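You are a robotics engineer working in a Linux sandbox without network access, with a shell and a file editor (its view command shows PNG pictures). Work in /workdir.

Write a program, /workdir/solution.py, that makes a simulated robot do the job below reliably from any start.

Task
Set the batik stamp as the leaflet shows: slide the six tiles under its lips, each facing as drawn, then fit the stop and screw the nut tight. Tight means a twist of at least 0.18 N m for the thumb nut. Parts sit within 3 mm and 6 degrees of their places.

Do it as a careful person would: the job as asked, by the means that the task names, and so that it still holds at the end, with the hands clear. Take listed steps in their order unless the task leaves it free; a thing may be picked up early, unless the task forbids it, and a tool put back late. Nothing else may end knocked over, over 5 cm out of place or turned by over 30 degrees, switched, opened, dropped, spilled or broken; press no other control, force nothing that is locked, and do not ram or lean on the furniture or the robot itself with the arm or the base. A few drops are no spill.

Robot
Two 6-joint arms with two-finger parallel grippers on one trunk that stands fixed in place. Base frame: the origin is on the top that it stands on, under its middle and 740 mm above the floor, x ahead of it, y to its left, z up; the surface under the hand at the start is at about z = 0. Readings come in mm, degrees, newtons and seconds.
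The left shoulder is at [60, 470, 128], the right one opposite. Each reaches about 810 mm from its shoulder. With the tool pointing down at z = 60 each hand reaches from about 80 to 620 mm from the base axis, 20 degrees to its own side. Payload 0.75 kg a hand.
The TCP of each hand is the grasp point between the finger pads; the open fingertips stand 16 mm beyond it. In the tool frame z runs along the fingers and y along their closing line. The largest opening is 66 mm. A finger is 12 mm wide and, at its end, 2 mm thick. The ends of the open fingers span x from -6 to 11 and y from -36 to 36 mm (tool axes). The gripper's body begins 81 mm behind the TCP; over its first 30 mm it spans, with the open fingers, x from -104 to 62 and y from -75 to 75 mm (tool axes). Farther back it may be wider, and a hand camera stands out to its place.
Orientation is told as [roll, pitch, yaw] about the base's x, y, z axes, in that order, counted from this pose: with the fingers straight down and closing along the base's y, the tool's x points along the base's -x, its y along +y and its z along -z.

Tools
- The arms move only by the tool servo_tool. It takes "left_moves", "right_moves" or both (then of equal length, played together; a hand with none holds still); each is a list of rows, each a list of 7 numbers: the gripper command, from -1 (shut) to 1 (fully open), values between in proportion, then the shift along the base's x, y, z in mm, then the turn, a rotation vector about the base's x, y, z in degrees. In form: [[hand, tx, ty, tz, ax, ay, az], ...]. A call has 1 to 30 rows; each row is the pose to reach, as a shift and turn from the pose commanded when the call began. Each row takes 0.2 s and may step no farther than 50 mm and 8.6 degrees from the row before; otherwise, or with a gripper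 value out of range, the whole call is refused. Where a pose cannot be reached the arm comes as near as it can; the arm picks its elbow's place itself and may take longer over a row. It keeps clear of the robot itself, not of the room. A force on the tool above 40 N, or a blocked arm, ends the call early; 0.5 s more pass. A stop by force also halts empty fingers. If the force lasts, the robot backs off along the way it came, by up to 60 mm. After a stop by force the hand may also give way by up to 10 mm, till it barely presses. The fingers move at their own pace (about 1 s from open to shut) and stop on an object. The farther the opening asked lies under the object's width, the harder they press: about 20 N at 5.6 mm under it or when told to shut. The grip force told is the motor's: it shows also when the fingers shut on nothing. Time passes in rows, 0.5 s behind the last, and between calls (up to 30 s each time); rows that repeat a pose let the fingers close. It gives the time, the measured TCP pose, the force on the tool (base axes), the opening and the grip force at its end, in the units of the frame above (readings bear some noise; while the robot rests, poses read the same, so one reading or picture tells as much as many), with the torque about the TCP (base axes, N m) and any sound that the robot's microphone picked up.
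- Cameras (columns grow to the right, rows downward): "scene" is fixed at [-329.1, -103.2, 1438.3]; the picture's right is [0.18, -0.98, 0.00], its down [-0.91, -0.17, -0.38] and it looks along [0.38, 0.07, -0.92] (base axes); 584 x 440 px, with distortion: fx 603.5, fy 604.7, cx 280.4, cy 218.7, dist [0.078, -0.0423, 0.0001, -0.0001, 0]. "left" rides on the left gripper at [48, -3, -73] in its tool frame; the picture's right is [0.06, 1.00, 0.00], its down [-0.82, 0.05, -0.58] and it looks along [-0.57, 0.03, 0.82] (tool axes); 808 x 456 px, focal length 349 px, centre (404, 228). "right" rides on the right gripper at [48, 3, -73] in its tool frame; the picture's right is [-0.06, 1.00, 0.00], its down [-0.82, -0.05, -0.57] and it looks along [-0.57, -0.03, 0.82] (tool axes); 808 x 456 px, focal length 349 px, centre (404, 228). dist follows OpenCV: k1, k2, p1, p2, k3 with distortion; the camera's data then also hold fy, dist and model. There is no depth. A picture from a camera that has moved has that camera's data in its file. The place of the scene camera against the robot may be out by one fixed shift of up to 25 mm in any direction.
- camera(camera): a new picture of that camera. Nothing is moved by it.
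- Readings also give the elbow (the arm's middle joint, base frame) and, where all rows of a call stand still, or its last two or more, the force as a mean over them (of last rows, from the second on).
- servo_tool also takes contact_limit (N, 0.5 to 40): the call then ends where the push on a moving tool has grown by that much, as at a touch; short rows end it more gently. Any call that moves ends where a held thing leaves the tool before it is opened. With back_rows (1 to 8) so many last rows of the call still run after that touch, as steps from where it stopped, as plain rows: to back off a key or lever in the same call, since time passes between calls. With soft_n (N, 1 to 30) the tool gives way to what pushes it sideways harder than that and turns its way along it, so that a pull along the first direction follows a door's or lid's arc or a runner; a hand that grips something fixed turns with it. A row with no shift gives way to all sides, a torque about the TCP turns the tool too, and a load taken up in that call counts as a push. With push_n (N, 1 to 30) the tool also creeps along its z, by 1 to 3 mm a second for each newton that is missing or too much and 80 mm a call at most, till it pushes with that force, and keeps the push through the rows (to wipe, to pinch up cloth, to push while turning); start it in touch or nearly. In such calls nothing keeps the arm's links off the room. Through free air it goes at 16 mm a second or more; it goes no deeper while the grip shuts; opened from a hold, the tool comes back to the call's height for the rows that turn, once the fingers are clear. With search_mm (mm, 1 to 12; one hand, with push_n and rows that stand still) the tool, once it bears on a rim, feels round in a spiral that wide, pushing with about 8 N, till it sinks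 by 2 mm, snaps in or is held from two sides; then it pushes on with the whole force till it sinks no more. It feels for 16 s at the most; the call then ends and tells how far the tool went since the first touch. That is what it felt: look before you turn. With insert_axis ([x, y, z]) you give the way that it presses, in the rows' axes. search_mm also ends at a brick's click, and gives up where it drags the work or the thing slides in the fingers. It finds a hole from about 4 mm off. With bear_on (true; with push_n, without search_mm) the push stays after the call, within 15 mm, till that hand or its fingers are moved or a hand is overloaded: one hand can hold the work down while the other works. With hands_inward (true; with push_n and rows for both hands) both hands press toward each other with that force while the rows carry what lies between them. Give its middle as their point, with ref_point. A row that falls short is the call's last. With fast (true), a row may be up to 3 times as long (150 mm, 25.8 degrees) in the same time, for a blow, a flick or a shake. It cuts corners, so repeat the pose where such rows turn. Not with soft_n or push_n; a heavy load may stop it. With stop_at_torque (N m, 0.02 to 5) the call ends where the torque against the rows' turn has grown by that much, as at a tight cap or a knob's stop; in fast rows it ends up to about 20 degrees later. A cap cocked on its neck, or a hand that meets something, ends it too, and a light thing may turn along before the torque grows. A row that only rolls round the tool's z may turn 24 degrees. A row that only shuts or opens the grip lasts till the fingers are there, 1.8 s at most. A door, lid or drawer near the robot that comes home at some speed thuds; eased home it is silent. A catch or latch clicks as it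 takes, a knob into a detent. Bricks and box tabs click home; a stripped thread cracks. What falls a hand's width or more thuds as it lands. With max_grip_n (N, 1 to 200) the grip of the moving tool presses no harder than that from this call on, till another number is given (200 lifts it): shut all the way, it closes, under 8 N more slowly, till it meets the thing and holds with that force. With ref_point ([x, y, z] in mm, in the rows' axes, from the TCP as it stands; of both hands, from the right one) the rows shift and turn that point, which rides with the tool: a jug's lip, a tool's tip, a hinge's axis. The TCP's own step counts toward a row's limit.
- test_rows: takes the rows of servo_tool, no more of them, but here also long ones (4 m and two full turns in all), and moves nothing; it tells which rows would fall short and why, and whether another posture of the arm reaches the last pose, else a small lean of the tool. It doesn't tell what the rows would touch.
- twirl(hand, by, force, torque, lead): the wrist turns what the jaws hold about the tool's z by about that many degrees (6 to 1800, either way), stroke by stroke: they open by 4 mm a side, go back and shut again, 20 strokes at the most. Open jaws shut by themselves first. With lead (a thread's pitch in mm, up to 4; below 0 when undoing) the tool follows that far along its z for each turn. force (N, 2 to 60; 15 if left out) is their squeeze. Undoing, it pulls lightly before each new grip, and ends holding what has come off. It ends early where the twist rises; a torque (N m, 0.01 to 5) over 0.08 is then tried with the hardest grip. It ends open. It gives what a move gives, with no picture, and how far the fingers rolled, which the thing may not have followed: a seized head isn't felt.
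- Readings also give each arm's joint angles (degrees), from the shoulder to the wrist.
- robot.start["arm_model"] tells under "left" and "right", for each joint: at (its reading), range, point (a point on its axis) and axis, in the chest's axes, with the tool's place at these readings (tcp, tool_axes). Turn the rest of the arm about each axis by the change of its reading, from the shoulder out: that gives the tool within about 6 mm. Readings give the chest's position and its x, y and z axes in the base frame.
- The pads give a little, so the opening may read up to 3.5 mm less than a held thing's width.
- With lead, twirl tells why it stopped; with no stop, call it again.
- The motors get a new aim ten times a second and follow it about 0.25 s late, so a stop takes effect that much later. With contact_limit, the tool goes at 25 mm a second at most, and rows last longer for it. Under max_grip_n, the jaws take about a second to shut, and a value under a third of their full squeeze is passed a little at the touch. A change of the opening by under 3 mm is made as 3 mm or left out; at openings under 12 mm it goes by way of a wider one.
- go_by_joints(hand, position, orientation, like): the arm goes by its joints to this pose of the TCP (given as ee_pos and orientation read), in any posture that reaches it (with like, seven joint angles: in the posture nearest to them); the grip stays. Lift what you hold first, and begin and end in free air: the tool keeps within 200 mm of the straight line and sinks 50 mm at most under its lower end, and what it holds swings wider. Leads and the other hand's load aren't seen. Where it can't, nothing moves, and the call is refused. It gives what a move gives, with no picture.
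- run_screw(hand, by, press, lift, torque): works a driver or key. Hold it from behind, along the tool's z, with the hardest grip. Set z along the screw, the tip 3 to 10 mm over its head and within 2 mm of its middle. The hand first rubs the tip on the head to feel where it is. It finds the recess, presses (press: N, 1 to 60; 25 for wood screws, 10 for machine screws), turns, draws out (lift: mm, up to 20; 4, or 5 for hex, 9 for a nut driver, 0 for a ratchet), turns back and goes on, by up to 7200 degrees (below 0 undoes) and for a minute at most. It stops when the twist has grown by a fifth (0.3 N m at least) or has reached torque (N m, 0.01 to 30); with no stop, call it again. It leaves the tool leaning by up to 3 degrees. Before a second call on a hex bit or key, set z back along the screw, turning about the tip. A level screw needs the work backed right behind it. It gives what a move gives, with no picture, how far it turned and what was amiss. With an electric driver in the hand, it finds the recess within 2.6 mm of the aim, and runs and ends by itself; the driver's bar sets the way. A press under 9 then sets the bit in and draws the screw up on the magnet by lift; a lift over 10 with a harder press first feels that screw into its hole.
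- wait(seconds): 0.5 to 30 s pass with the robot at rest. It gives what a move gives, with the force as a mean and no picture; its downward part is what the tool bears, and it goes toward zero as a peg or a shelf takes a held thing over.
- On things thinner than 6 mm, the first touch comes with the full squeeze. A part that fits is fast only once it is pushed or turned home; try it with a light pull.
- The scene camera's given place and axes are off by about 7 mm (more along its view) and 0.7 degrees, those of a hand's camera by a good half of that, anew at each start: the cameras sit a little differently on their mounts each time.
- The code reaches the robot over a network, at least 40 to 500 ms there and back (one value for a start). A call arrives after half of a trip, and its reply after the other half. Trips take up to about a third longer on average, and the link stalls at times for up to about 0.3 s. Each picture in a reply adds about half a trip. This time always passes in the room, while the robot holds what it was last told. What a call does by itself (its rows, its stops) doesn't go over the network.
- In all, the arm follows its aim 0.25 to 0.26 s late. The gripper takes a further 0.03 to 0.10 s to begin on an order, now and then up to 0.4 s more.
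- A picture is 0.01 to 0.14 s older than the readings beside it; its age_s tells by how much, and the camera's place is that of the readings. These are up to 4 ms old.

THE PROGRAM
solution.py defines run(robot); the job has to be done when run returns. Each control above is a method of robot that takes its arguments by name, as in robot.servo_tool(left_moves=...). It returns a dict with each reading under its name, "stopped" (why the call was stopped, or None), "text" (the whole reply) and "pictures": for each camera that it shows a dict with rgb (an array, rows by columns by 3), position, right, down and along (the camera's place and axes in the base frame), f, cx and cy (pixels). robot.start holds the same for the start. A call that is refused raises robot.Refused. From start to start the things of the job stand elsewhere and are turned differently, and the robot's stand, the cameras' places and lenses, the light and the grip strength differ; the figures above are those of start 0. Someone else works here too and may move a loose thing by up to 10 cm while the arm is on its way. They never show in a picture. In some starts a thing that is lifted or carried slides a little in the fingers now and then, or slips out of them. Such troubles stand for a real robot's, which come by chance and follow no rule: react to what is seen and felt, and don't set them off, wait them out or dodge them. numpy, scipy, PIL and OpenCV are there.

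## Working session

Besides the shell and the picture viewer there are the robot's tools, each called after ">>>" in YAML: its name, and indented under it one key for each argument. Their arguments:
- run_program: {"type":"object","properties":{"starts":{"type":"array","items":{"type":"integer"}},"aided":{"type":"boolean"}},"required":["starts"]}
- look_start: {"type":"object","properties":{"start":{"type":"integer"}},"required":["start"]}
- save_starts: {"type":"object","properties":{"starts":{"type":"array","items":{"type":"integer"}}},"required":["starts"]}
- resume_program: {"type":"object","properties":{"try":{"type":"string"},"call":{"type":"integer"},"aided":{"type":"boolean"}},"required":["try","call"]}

Start 0 reads:
clock: 0.0
left_ee_pos: [390.4, 427.0, 295.0]
left_orientation: [0.2, 0.8, 0.0]
left_force: [0.1, -0.3, 0.5]
left_moment: [0.0, -0.04, -0.01]
left_finger_gap: 65.9
left_finger_force: 0.0
left_joint angles: [7.4, -3.1, 0.0, 80.9, -0.1, 103.1, 7.4]
left_elbow: [103.1, 464.1, 430.8]
right_ee_pos: [300.6, -470.3, 325.2]
right_orientation: [-0.2, 0.6, 0.1]
right_force: [0.0, -0.8, -0.2]
right_moment: [0.02, 0.02, 0.01]
right_finger_gap: 65.9
right_finger_force: 0.0
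right_joint angles: [0.0, -19.1, 0.0, 90.9, -0.2, 108.9, -0.2]
right_elbow: [18.0, -470.1, 431.0]
chest position: [-0.1, 0.1, 127.9]
chest axes: [[1.0, 0.0, 0.0], [0.0, 1.0, 0.0], [0.0, 0.0, 1.0]]
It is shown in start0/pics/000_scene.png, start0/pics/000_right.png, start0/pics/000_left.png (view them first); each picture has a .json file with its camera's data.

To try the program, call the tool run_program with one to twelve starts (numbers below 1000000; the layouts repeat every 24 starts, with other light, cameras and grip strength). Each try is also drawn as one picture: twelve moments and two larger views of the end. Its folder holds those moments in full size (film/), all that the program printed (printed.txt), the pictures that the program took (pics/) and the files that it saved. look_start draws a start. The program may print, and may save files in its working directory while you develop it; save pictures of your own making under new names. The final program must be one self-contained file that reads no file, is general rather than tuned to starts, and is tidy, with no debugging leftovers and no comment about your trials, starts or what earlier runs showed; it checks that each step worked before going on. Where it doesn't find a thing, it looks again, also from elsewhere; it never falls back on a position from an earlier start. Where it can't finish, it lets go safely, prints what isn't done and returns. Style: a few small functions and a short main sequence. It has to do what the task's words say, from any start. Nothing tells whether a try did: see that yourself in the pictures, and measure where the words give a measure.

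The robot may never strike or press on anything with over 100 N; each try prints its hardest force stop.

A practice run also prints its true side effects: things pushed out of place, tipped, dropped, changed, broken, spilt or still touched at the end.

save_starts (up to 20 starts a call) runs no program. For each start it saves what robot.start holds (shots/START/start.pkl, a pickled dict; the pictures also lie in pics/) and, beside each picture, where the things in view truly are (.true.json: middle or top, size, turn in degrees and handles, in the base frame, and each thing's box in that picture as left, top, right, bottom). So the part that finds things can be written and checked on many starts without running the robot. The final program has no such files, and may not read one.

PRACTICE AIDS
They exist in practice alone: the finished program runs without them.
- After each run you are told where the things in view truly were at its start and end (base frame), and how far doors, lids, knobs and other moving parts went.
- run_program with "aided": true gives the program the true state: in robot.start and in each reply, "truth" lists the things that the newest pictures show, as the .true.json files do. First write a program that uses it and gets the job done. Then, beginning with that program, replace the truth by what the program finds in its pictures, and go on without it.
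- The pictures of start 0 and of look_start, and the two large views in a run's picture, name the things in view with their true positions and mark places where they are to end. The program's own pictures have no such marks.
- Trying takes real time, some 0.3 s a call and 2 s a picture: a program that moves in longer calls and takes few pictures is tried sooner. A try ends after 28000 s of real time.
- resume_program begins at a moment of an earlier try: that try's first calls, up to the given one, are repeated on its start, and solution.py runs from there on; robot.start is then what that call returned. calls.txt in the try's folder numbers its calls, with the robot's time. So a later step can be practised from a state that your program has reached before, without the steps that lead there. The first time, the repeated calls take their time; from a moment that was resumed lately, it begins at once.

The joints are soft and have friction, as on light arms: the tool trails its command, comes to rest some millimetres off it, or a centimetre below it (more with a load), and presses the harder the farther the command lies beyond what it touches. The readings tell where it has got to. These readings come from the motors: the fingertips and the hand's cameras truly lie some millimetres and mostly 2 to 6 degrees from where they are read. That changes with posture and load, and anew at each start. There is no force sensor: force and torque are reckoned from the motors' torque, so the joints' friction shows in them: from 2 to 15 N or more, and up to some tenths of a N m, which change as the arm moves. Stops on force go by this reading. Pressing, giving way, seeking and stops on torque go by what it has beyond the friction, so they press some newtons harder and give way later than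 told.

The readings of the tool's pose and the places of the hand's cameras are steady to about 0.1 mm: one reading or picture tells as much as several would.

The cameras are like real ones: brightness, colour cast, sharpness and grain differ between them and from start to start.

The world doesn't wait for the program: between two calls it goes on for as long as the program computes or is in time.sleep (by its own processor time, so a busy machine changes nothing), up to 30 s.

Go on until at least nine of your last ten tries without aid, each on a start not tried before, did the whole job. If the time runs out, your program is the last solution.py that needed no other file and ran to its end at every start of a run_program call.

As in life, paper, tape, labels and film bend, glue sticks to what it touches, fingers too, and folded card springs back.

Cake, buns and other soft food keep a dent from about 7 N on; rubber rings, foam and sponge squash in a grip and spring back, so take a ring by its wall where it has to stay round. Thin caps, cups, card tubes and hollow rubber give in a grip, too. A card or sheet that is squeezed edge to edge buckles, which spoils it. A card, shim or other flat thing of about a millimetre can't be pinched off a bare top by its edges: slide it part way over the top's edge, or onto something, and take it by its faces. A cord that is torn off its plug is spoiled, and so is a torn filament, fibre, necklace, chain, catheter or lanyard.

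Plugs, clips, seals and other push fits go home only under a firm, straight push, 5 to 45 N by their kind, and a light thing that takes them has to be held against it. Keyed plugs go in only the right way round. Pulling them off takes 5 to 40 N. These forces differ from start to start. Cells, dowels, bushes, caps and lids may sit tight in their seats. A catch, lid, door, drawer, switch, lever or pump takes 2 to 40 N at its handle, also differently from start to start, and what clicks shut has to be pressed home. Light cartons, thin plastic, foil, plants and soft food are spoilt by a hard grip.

```bash
cd /workdir; ls -laR . | head -50; cat start0/pics/*.json; nproc; free -g; python3 -c "import cv2, scipy, numpy; print(cv2.__version__, scipy.__version__, numpy.__version__)"; python3 --version
```

```text
.:
total 16
drwxr-xr-x  4 agent agent 4096 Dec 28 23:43 .
drwxr-xr-x 22 root  root  4096 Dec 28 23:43 ..
drwxr-xr-x  2 agent agent 4096 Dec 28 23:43 pics
drwxr-xr-x  3 agent agent 4096 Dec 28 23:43 start0

./pics:
total 8
drwxr-xr-x 2 agent agent 4096 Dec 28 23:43 .
drwxr-xr-x 4 agent agent 4096 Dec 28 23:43 ..

./start0:
total 12
drwxr-xr-x 3 agent agent 4096 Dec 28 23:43 .
drwxr-xr-x 4 agent agent 4096 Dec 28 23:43 ..
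drwxr-xr-x 2 agent agent 4096 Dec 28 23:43 pics

./start0/pics:
total 1260
drwxr-xr-x 2 agent agent   4096 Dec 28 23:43 .
drwxr-xr-x 3 agent agent   4096 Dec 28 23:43 ..
-rw-r--r-- 1 agent agent    194 Jan  1  1970 000_left.json
-rw-r--r-- 1 agent agent 437345 Jan  1  1970 000_left.png
-rw-r--r-- 1 agent agent    198 Jan  1  1970 000_right.json
-rw-r--r-- 1 agent agent 447353 Jan  1  1970 000_right.png
-rw-r--r-- 1 agent agent    274 Jan  1  1970 000_scene.json
-rw-r--r-- 1 agent agent 380478 Jan  1  1970 000_scene.png
{"position": [344.7, 424.0, 367.6], "right": [-0.0608, 0.9981, 0.0048], "down": [0.8258, 0.0475, 0.562], "along": [0.5607, 0.0382, -0.8271], "f": 349.4, "cx": 404.0, "cy": 228.0, "age_s": 0.045}{"position": [253.5, -467.6, 398.9], "right": [0.0567, 0.9984, -0.0021], "down": [0.8246, -0.0456, 0.5638], "along": [0.5629, -0.0337, -0.8258], "f": 349.4, "cx": 404.0, "cy": 228.0, "age_s": 0.047}{"position": [-329.1, -103.2, 1438.3], "right": [0.1807, -0.9835, 0.0], "down": [-0.9089, -0.167, -0.3821], "along": [0.3758, 0.069, -0.9241], "f": 603.5, "cx": 280.4, "cy": 218.7, "fy": 604.7, "dist": [0.078, -0.0423, 0.0001, -0.0001, 0], "model": "radial", "age_s": 0.042}2
               total        used        free      shared  buff/cache   available
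Mem:               3           0           3           0           0           3
Swap:              0           0           0
4.12.0 1.16.1 2.3.5
Python 3.13.15
```

View /workdir/start0/pics/000_scene.png

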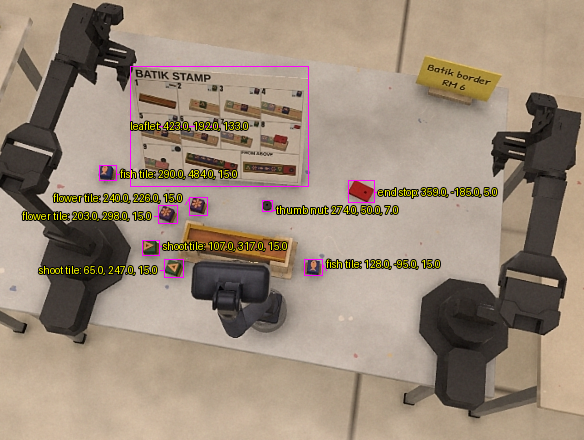

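View /workdir/start0/pics/000_right.png

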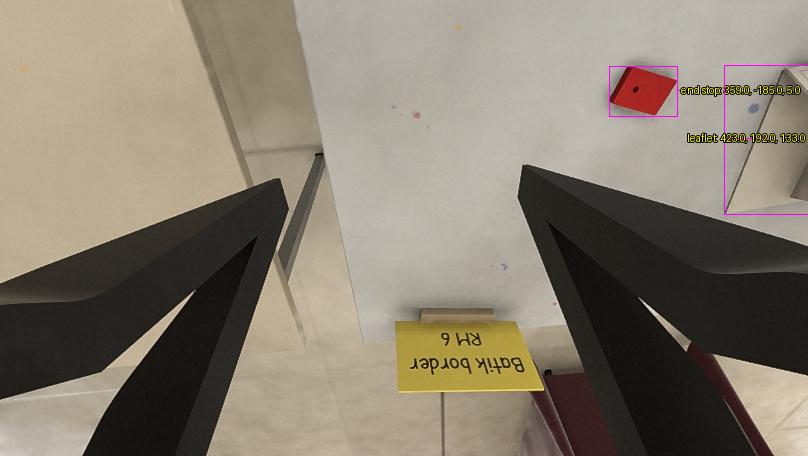

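View /workdir/start0/pics/000_left.png

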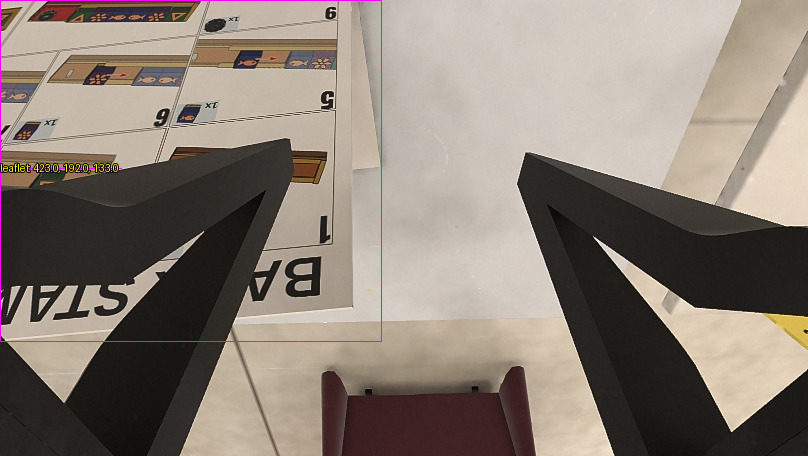

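>>> save_starts:
  starts: [0,1,2,3,4,5,6,7,8,9,10,11]

```text
shots/0: start.pkl, pics/000_scene.true.json, pics/000_right.true.json, pics/000_left.true.json
shots/1: start.pkl, pics/000_scene.true.json, pics/000_right.true.json, pics/000_left.true.json
shots/2: start.pkl, pics/000_scene.true.json, pics/000_right.true.json, pics/000_left.true.json
shots/3: start.pkl, pics/000_scene.true.json, pics/000_right.true.json, pics/000_left.true.json
shots/4: start.pkl, pics/000_scene.true.json, pics/000_right.true.json, pics/000_left.true.json
shots/5: start.pkl, pics/000_scene.true.json, pics/000_right.true.json, pics/000_left.true.json
shots/6: start.pkl, pics/000_scene.true.json, pics/000_right.true.json, pics/000_left.true.json
shots/7: start.pkl, pics/000_scene.true.json, pics/000_right.true.json, pics/000_left.true.json
shots/8: start.pkl, pics/000_scene.true.json, pics/000_right.true.json, pics/000_left.true.json
shots/9: start.pkl, pics/000_scene.true.json, pics/000_right.true.json, pics/000_left.true.json
shots/10: start.pkl, pics/000_scene.true.json, pics/000_right.true.json, pics/000_left.true.json
shots/11: start.pkl, pics/000_scene.true.json, pics/000_right.true.json, pics/000_left.true.json
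```

>>> save_starts:
  starts: [12,13,14,15,16,17,18,19,20,21,22,23]

```text
shots/12: start.pkl, pics/000_scene.true.json, pics/000_right.true.json, pics/000_left.true.json
shots/13: start.pkl, pics/000_scene.true.json, pics/000_right.true.json, pics/000_left.true.json
shots/14: start.pkl, pics/000_scene.true.json, pics/000_right.true.json, pics/000_left.true.json
shots/15: start.pkl, pics/000_scene.true.json, pics/000_right.true.json, pics/000_left.true.json
shots/16: start.pkl, pics/000_scene.true.json, pics/000_right.true.json, pics/000_left.true.json
shots/17: start.pkl, pics/000_scene.true.json, pics/000_right.true.json, pics/000_left.true.json
shots/18: start.pkl, pics/000_scene.true.json, pics/000_right.true.json, pics/000_left.true.json
shots/19: start.pkl, pics/000_scene.true.json, pics/000_right.true.json, pics/000_left.true.json
shots/20: start.pkl, pics/000_scene.true.json, pics/000_right.true.json, pics/000_left.true.json
shots/21: start.pkl, pics/000_scene.true.json, pics/000_right.true.json, pics/000_left.true.json
shots/22: start.pkl, pics/000_scene.true.json, pics/000_right.true.json, pics/000_left.true.json
shots/23: start.pkl, pics/000_scene.true.json, pics/000_right.true.json, pics/000_left.true.json
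```

```bash
cd /workdir; ls -R shots/0; cat shots/0/pics/000_scene.true.json; echo; python3 -c "
import pickle
s=pickle.load(open('shots/0/start.pkl','rb'))
for k,v in s.items():
    if k=='pictures':
        for c,p in v.items(): print(c,{a:(b.shape if a=='rgb' else b) for a,b in p.items()})
    else: print(k,':',v)
"
```

```text
shots/0:
pics
start.pkl

shots/0/pics:
000_left.json
000_left.png
000_left.true.json
000_right.json
000_right.png
000_right.true.json
000_scene.json
000_scene.png
000_scene.true.json
{"time_s": 0.0, "things": [{"name": "shoot tile", "centre": [65.0, 247.0, 15.0], "size": [30.0, 40.0, 29.0], "yaw": -8.0, "tilt": 0, "foot_top_z": [0.0, 29.0], "box": [164, 259, 183, 277]}, {"name": "flower tile", "centre": [240.0, 226.0, 15.0], "size": [30.0, 40.0, 29.0], "yaw": -4.0, "tilt": 0, "foot_top_z": [0.0, 29.0], "box": [189, 197, 207, 215]}, {"name": "fish tile", "centre": [290.0, 484.0, 15.0], "size": [30.0, 40.0, 29.0], "yaw": 5.0, "tilt": 0, "foot_top_z": [0.0, 29.0], "box": [99, 165, 116, 180]}, {"name": "fish tile", "centre": [128.0, -95.0, 15.0], "size": [30.0, 40.0, 29.0], "yaw": 3.0, "tilt": 0, "foot_top_z": [0.0, 29.0], "box": [304, 259, 322, 275]}, {"name": "flower tile", "centre": [203.0, 298.0, 15.0], "size": [30.0, 40.0, 29.0], "yaw": 169.0, "tilt": 0, "foot_top_z": [0.0, 29.0], "box": [158, 205, 177, 223]}, {"name": "shoot tile", "centre": [107.0, 317.0, 15.0], "size": [30.0, 40.0, 29.0], "yaw": -168.0, "tilt": 0, "foot_top_z": [0.0, 29.0], "box": [142, 240, 159, 255]}, {"name": "end stop", "centre": [359.0, -185.0, 5.0], "size": [58.0, 40.0, 10.0], "yaw": -108.0, "tilt": 0, "foot_top_z": [0.0, 10.0], "box": [348, 180, 374, 202]}, {"name": "thumb nut", "centre": [274.0, 50.0, 7.0], "size": [26.0, 26.0, 13.0], "yaw": -84.0, "tilt": 0, "foot_top_z":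 [0.0, 13.0], "box": [262, 200, 272, 211]}, {"name": "leaflet", "centre": [423.0, 192.0, 133.0], "size": [420.0, 193.0, 265.0], "yaw": -84.0, "tilt": 0, "foot_top_z": [0.0, 265.0], "box": [130, 66, 308, 186]}]}
stopped : None
text : clock: 0.0
left_ee_pos: [390.4, 427.0, 295.0]
left_orientation: [0.2, 0.8, 0.0]
left_force: [0.1, -0.3, 0.5]
left_moment: [0.0, -0.04, -0.01]
left_finger_gap: 65.9
left_finger_force: 0.0
left_joint angles: [7.4, -3.1, 0.0, 80.9, -0.1, 103.1, 7.4]
left_elbow: [103.1, 464.1, 430.8]
right_ee_pos: [300.6, -470.3, 325.2]
right_orientation: [-0.2, 0.6, 0.1]
right_force: [0.0, -0.8, -0.2]
right_moment: [0.02, 0.02, 0.01]
right_finger_gap: 65.9
right_finger_force: 0.0
right_joint angles: [0.0, -19.1, 0.0, 90.9, -0.2, 108.9, -0.2]
right_elbow: [18.0, -470.1, 431.0]
chest position: [-0.1, 0.1, 127.9]
chest axes: [[1.0, 0.0, 0.0], [0.0, 1.0, 0.0], [0.0, 0.0, 1.0]]
clock : 0.0
left_ee_pos : [390.4, 427.0, 295.0]
left_orientation : [0.2, 0.8, 0.0]
left_force : [0.1, -0.3, 0.5]
left_moment : [0.0, -0.04, -0.01]
left_finger_gap : 65.9
left_finger_force : 0.0
left_joint angles : [7.4, -3.1, 0.0, 80.9, -0.1, 103.1, 7.4]
left_elbow : [103.1, 464.1, 430.8]
right_ee_pos : [300.6, -470.3, 325.2]
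right_orientation : [-0.2, 0.6, 0.1]
right_force : [0.0, -0.8, -0.2]
right_moment : [0.02, 0.02, 0.01]
right_finger_gap : 65.9
right_finger_force : 0.0
right_joint angles : [0.0, -19.1, 0.0, 90.9, -0.2, 108.9, -0.2]
right_elbow : [18.0, -470.1, 431.0]
chest position : [-0.1, 0.1, 127.9]
chest axes : [[1.0, 0.0, 0.0], [0.0, 1.0, 0.0], [0.0, 0.0, 1.0]]
scene {'position': array([-329.1, -103.2, 1438.3]), 'right': array([ 0.1807, -0.9835,  0.    ]), 'down': array([-0.9089, -0.167 , -0.3821]), 'along': array([ 0.3758,  0.069 , -0.9241]), 'f': 603.5, 'cx': 280.4, 'cy': 218.7, 'fy': 604.7, 'dist': array([ 0.078 , -0.0423,  0.0001, -0.0001,  0.    ]), 'model': 'radial', 'age_s': 0.042, 'rgb': (440, 584, 3)}
right {'position': array([ 253.5, -467.6,  398.9]), 'right': array([ 0.0567,  0.9984, -0.0021]), 'down': array([ 0.8246, -0.0456,  0.5638]), 'along': array([ 0.5629, -0.0337, -0.8258]), 'f': 349.4, 'cx': 404.0, 'cy': 228.0, 'age_s': 0.047, 'rgb': (456, 808, 3)}
left {'position': array([344.7, 424. , 367.6]), 'right': array([-0.0608,  0.9981,  0.0048]), 'down': array([0.8258, 0.0475, 0.562 ]), 'along': array([ 0.5607,  0.0382, -0.8271]), 'f': 349.4, 'cx': 404.0, 'cy': 228.0, 'age_s': 0.045, 'rgb': (456, 808, 3)}
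arm_model : {'left': {'at': [7.45, -3.15, 0.0, 80.87, -0.06, 103.13, 7.39], 'range': [[-175.0, 175.0], [-104.0, 70.0], [0.0, 0.0], [2.0, 178.0], [-175.0, 175.0], [-105.0, 126.0], [-175.0, 175.0]], 'point': [[60.0, 470.0, -48.0], [60.0, 470.0, 0.0], [60.0, 470.0, 0.0], [102.6, 464.4, 302.9], [296.4, 439.1, 345.4], [393.3, 426.4, 366.7], [391.8, 426.7, 261.9]], 'axis': [[0.0, 0.0, -1.0], [0.1296, 0.9916, 0.0], [0.0, 0.0, 0.0], [0.1296, 0.9916, 0.0], [-0.9689, 0.1266, -0.2127], [0.1294, 0.9916, 0.001], [0.0145, -0.0029, 0.9999]], 'slides': [False, False, False, False, False, False, False], 'tcp': [390.5, 427.0, 167.0], 'tool_axes': [[-0.9999, 0.0, 0.0137], [0.0001, 1.0, 0.0029], [-0.0137, 0.0029, -0.9999]]}, 'right': {'at': [0.03, -19.11, 0.0, 90.88, -0.16, 108.91, -0.17], 'range': [[-175.0, 175.0], [-104.0, 70.0], [0.0, 0.0], [2.0, 178.0], [-175.0, 175.0], [-105.0, 126.0], [-175.0, 175.0]], 'point': [[60.0, -470.0, -48.0], [60.0, -470.0, 0.0], [60.0, -470.0, 0.0], [18.1, -470.0, 303.0], [208.0, -469.9, 365.6], [303.0, -469.9, 396.8], [301.8, -470.2, 292.1]], 'axis': [[0.0, 0.0, 1.0], [-0.0005, 1.0, 0.0], [0.0, 0.0, 0.0], [-0.0005, 1.0, 0.0], [0.9498, 0.0005, 0.3128], [0.0004, 1.0, -0.0027], [-0.012, -0.0027, -0.9999]], 'slides': [False, False, False, False, False, False, False], 'tcp': [300.7, -470.4, 197.1], 'tool_axes': [[-0.9999, -0.0017, 0.0112], [-0.0017, 1.0, -0.0027], [-0.0112, -0.0027, -0.9999]]}}
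```

```bash
cd /workdir; mkdir -p v; cat > mont.py <<'E'
import pickle,cv2,numpy as np
def load(i): return pickle.load(open(f'shots/{i}/start.pkl','rb'))
if __name__=='__main__':
  for k in range(4):
    ims=[load(i)['pictures']['scene']['rgb'][...,::-1].copy() for i in range(k*6,k*6+6)]
    for j,im in enumerate(ims): cv2.putText(im,str(k*6+j),(5,25),0,0.9,(0,0,255),2)
    cv2.imwrite(f'v/m{k}.png',np.vstack([np.hstack(ims[:3]),np.hstack(ims[3:])]))
  im=load(0)['pictures']['scene']['rgb'][...,::-1]
  cv2.imwrite('v/s0.png',cv2.resize(im[50:300,80:400],None,fx=5,fy=5,interpolation=cv2.INTER_CUBIC))
E
python3 mont.py; python3 -c "
import json
for i in range(24):
    t=json.load(open(f'shots/{i}/pics/000_scene.true.json'))['things']
    print(i)
    for x in t: print('   ',x['name'],x['centre'],x['size'],x['yaw'],x['tilt'], {k:v for k,v in x.items() if k not in ('name','centre','size','yaw','tilt','foot_top_z','box')})
" | head -130
```

```text
0
    shoot tile [65.0, 247.0, 15.0] [30.0, 40.0, 29.0] -8.0 0 {}
    flower tile [240.0, 226.0, 15.0] [30.0, 40.0, 29.0] -4.0 0 {}
    fish tile [290.0, 484.0, 15.0] [30.0, 40.0, 29.0] 5.0 0 {}
    fish tile [128.0, -95.0, 15.0] [30.0, 40.0, 29.0] 3.0 0 {}
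    flower tile [203.0, 298.0, 15.0] [30.0, 40.0, 29.0] 169.0 0 {}
    shoot tile [107.0, 317.0, 15.0] [30.0, 40.0, 29.0] -168.0 0 {}
    end stop [359.0, -185.0, 5.0] [58.0, 40.0, 10.0] -108.0 0 {}
    thumb nut [274.0, 50.0, 7.0] [26.0, 26.0, 13.0] -84.0 0 {}
    leaflet [423.0, 192.0, 133.0] [420.0, 193.0, 265.0] -84.0 0 {}
1
    shoot tile [235.0, -65.0, 15.0] [30.0, 40.0, 29.0] -3.0 0 {}
    flower tile [44.0, -175.0, 15.0] [30.0, 40.0, 29.0] 35.0 0 {}
    fish tile [205.0, 114.0, 15.0] [30.0, 40.0, 29.0] 74.0 0 {}
    fish tile [240.0, -172.0, 15.0] [30.0, 40.0, 29.0] -93.0 0 {}
    flower tile [183.0, 264.0, 15.0] [30.0, 40.0, 29.0] -146.0 0 {}
    shoot tile [339.0, 185.0, 15.0] [30.0, 40.0, 29.0] -48.0 0 {}
    end stop [354.0, -401.0, 5.0] [58.0, 40.0, 10.0] -134.0 0 {}
    thumb nut [259.0, -338.0, 7.0] [26.0, 26.0, 13.0] 62.0 0 {}
    leaflet [400.0, -100.0, 133.0] [420.0, 193.0, 265.0] -92.0 0 {}
    stamp back [140.0, -100.0, 49.0] [250.0, 56.0, 75.0] -90.0 0 {}
2
    shoot tile [479.0, -56.0, 15.0] [30.0, 40.0, 29.0] -144.0 0 {}
    flower tile [477.0, 297.0, 15.0] [30.0, 40.0, 29.0] 166.0 0 {}
    fish tile [356.0, -127.0, 15.0] [30.0, 40.0, 29.0] -157.0 0 {}
    fish tile [202.0, 369.0, 15.0] [30.0, 40.0, 29.0] 108.0 0 {}
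    flower tile [550.0, -190.0, 15.0] [30.0, 40.0, 29.0] -121.0 0 {}
    shoot tile [516.0, -122.0, 15.0] [30.0, 40.0, 29.0] -128.0 0 {}
    end stop [477.0, 175.0, 5.0] [58.0, 40.0, 10.0] -20.0 0 {}
    thumb nut [352.0, 457.0, 7.0] [26.0, 26.0, 13.0] 87.0 0 {}
    stamp back [360.0, 100.0, 49.0] [250.0, 56.0, 75.0] 90.0 0 {}
    leaflet [174.0, 6.0, 133.0] [420.0, 193.0, 265.0] 86.0 0 {}
3
    shoot tile [225.0, 336.0, 15.0] [30.0, 40.0, 29.0] 15.0 0 {}
    flower tile [279.0, -211.0, 15.0] [30.0, 40.0, 29.0] 9.0 0 {}
    fish tile [53.0, 162.0, 15.0] [30.0, 40.0, 29.0] 156.0 0 {}
    fish tile [104.0, -112.0, 15.0] [30.0, 40.0, 29.0] 42.0 0 {}
    flower tile [98.0, 270.0, 15.0] [30.0, 40.0, 29.0] 20.0 0 {}
    shoot tile [221.0, 209.0, 15.0] [30.0, 40.0, 29.0] 169.0 0 {}
    end stop [257.0, 39.0, 5.0] [58.0, 40.0, 10.0] -62.0 0 {}
    thumb nut [188.0, -98.0, 7.0] [26.0, 26.0, 13.0] -30.0 0 {}
    leaflet [421.0, 112.0, 133.0] [420.0, 193.0, 265.0] -94.0 0 {}
    stamp back [140.0, 100.0, 49.0] [250.0, 56.0, 75.0] -90.0 0 {}
4
    shoot tile [260.0, -259.0, 15.0] [30.0, 40.0, 29.0] -124.0 0 {}
    flower tile [262.0, 193.0, 15.0] [30.0, 40.0, 29.0] -84.0 0 {}
    fish tile [288.0, -402.0, 15.0] [30.0, 40.0, 29.0] 28.0 0 {}
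    fish tile [-2.0, 268.0, 15.0] [30.0, 40.0, 29.0] 51.0 0 {}
    flower tile [121.0, -227.0, 15.0] [30.0, 40.0, 29.0] -66.0 0 {}
    shoot tile [-19.0, -163.0, 15.0] [30.0, 40.0, 29.0] -1.0 0 {}
    end stop [9.0, 139.0, 5.0] [58.0, 40.0, 10.0] -30.0 0 {}
    thumb nut [201.0, 340.0, 7.0] [26.0, 26.0, 13.0] -146.0 0 {}
    stamp back [110.0, -50.0, 49.0] [250.0, 56.0, 75.0] 90.0 0 {}
5
    shoot tile [132.0, 163.0, 15.0] [30.0, 40.0, 29.0] 64.0 0 {}
    flower tile [10.0, -146.0, 15.0] [30.0, 40.0, 29.0] -166.0 0 {}
    fish tile [287.0, -103.0, 15.0] [30.0, 40.0, 29.0] -51.0 0 {}
    fish tile [285.0, -230.0, 15.0] [30.0, 40.0, 29.0] 160.0 0 {}
    flower tile [96.0, 103.0, 15.0] [30.0, 40.0, 29.0] 60.0 0 {}
    shoot tile [-34.0, 152.0, 15.0] [30.0, 40.0, 29.0] 157.0 0 {}
    end stop [32.0, -320.0, 5.0] [58.0, 40.0, 10.0] 68.0 0 {}
    thumb nut [68.0, -160.0, 7.0] [26.0, 26.0, 13.0] 23.0 0 {}
    leaflet [444.0, -149.0, 133.0] [420.0, 193.0, 265.0] -85.0 0 {}
    stamp back [140.0, -100.0, 49.0] [250.0, 56.0, 75.0] -90.0 0 {}
6
    shoot tile [213.0, -3.0, 15.0] [30.0, 40.0, 29.0] -35.0 0 {}
    flower tile [192.0, -403.0, 15.0] [30.0, 40.0, 29.0] 66.0 0 {}
    fish tile [109.0, 119.0, 15.0] [30.0, 40.0, 29.0] -104.0 0 {}
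    fish tile [108.0, -307.0, 15.0] [30.0, 40.0, 29.0] 44.0 0 {}
    flower tile [193.0, 143.0, 15.0] [30.0, 40.0, 29.0] -109.0 0 {}
    shoot tile [230.0, 223.0, 15.0] [30.0, 40.0, 29.0] 7.0 0 {}
    end stop [23.0, -317.0, 5.0] [58.0, 40.0, 10.0] 159.0 0 {}
    thumb nut [80.0, -215.0, 7.0] [26.0, 26.0, 13.0] -55.0 0 {}
    leaflet [426.0, -133.0, 133.0] [420.0, 193.0, 265.0] -91.0 0 {}
    stamp back [140.0, -50.0, 49.0] [250.0, 56.0, 75.0] -90.0 0 {}
7
    shoot tile [244.0, 337.0, 15.0] [30.0, 40.0, 29.0] 104.0 0 {}
    flower tile [265.0, -231.0, 15.0] [30.0, 40.0, 29.0] -159.0 0 {}
    fish tile [216.0, 77.0, 15.0] [30.0, 40.0, 29.0] 156.0 0 {}
    fish tile [49.0, -180.0, 15.0] [30.0, 40.0, 29.0] -72.0 0 {}
    flower tile [18.0, 241.0, 15.0] [30.0, 40.0, 29.0] 126.0 0 {}
    shoot tile [-19.0, 178.0, 15.0] [30.0, 40.0, 29.0] 154.0 0 {}
    end stop [156.0, -350.0, 5.0] [58.0, 40.0, 10.0] 148.0 0 {}
    thumb nut [131.0, -190.0, 7.0] [26.0, 26.0, 13.0] 88.0 0 {}
    leaflet [427.0, 56.0, 133.0] [420.0, 193.0, 265.0] -87.0 0 {}
8
    shoot tile [274.0, 132.0, 15.0] [30.0, 40.0, 29.0] -89.0 0 {}
    flower tile [22.0, -306.0, 15.0] [30.0, 40.0, 29.0] -167.0 0 {}
    fish tile [11.0, 235.0, 15.0] [30.0, 40.0, 29.0] -58.0 0 {}
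    fish tile [150.0, -115.0, 15.0] [30.0, 40.0, 29.0] -118.0 0 {}
    flower tile [109.0, 297.0, 15.0] [30.0, 40.0, 29.0] 74.0 0 {}
    shoot tile [192.0, 271.0, 15.0] [30.0, 40.0, 29.0] -76.0 0 {}
    end stop [141.0, -225.0, 5.0] [58.0, 40.0, 10.0] -125.0 0 {}
    thumb nut [240.0, -80.0, 7.0] [26.0, 26.0, 13.0] -133.0 0 {}
    leaflet [446.0, 104.0, 133.0] [420.0, 193.0, 265.0] -82.0 0 {}
9
    shoot tile [99.0, 271.0, 15.0] [30.0, 40.0, 29.0] 29.0 0 {}
    flower tile [220.0, -143.0, 15.0] [30.0, 40.0, 29.0] -104.0 0 {}
    fish tile [99.0, 144.0, 15.0] [30.0, 40.0, 29.0] -156.0 0 {}
    fish tile [248.0, -300.0, 15.0] [30.0, 40.0, 29.0] -44.0 0 {}
    flower tile [259.0, 47.0, 15.0] [30.0, 40.0, 29.0] -68.0 0 {}
    shoot tile [30.0, 174.0, 15.0] [30.0, 40.0, 29.0] -142.0 0 {}
    end stop [233.0, -69.0, 5.0] [58.0, 40.0, 10.0] -84.0 0 {}
    thumb nut [87.0, -294.0, 7.0] [26.0, 26.0, 13.0] -20.0 0 {}
    leaflet [419.0, -54.0, 133.0] [420.0, 193.0, 265.0] -95.0 0 {}
10
    shoot tile [151.0, 212.0, 15.0] [30.0, 40.0, 29.0] -138.0 0 {}
    flower tile [218.0, -257.0, 15.0] [30.0, 40.0, 29.0] 116.0 0 {}
    fish tile [217.0, -9.0, 15.0] [30.0, 40.0, 29.0] 63.0 0 {}
    fish tile [233.0, -180.0, 15.0] [30.0, 40.0, 29.0] 8.0 0 {}
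    flower tile [138.0, 303.0, 15.0] [30.0, 40.0, 29.0] 1.0 0 {}
    shoot tile [223.0, 118.0, 15.0] [30.0, 40.0, 29.0] -85.0 0 {}
    end stop [410.0, -379.0, 5.0] [58.0, 40.0, 10.0] -175.0 0 {}
    thumb nut [46.0, -302.0, 7.0] [26.0, 26.0, 13.0] -44.0 0 {}
    leaflet [441.0, -79.0, 133.0] [420.0, 193.0, 265.0] -81.0 0 {}
    stamp back [140.0, -100.0, 49.0] [250.0, 56.0, 75.0] -90.0 0 {}
11
    shoot tile [224.0, -74.0, 15.0] [30.0, 40.0, 29.0] 108.0 0 {}
    flower tile [200.0, -327.0, 15.0] [30.0, 40.0, 29.0] -64.0 0 {}
    fish tile [178.0, 324.0, 15.0] [30.0, 40.0, 29.0] -13.0 0 {}
    fish tile [195.0, -249.0, 15.0] [30.0, 40.0, 29.0] 4.0 0 {}
    flower tile [130.0, 172.0, 15.0] [30.0, 40.0, 29.0] 58.0 0 {}
    shoot tile [254.0, 142.0, 15.0] [30.0, 40.0, 29.0] 4.0 0 {}
    end stop [276.0, -225.0, 5.0] [58.0, 40.0, 10.0] 95.0 0 {}
    thumb nut [-7.0, -315.0, 7.0] [26.0, 26.0, 13.0] 24.0 0 {}
    leaflet [413.0, 24.0, 133.0] [420.0, 193.0, 265.0] -91.0 0 {}
    stamp back [140.0, 0.0, 49.0] [250.0, 56.0, 75.0] -90.0 0 {}
12
    shoot tile [88.0, 323.0, 15.0] [30.0, 40.0, 29.0] -2.0 0 {}
    flower tile [157.0, -324.0, 15.0] [30.0, 40.0, 29.0] -28.0 0 {}Exception ignored on flushing sys.stdout:
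BrokenPipeError: [Errno 32] Broken pipe
```

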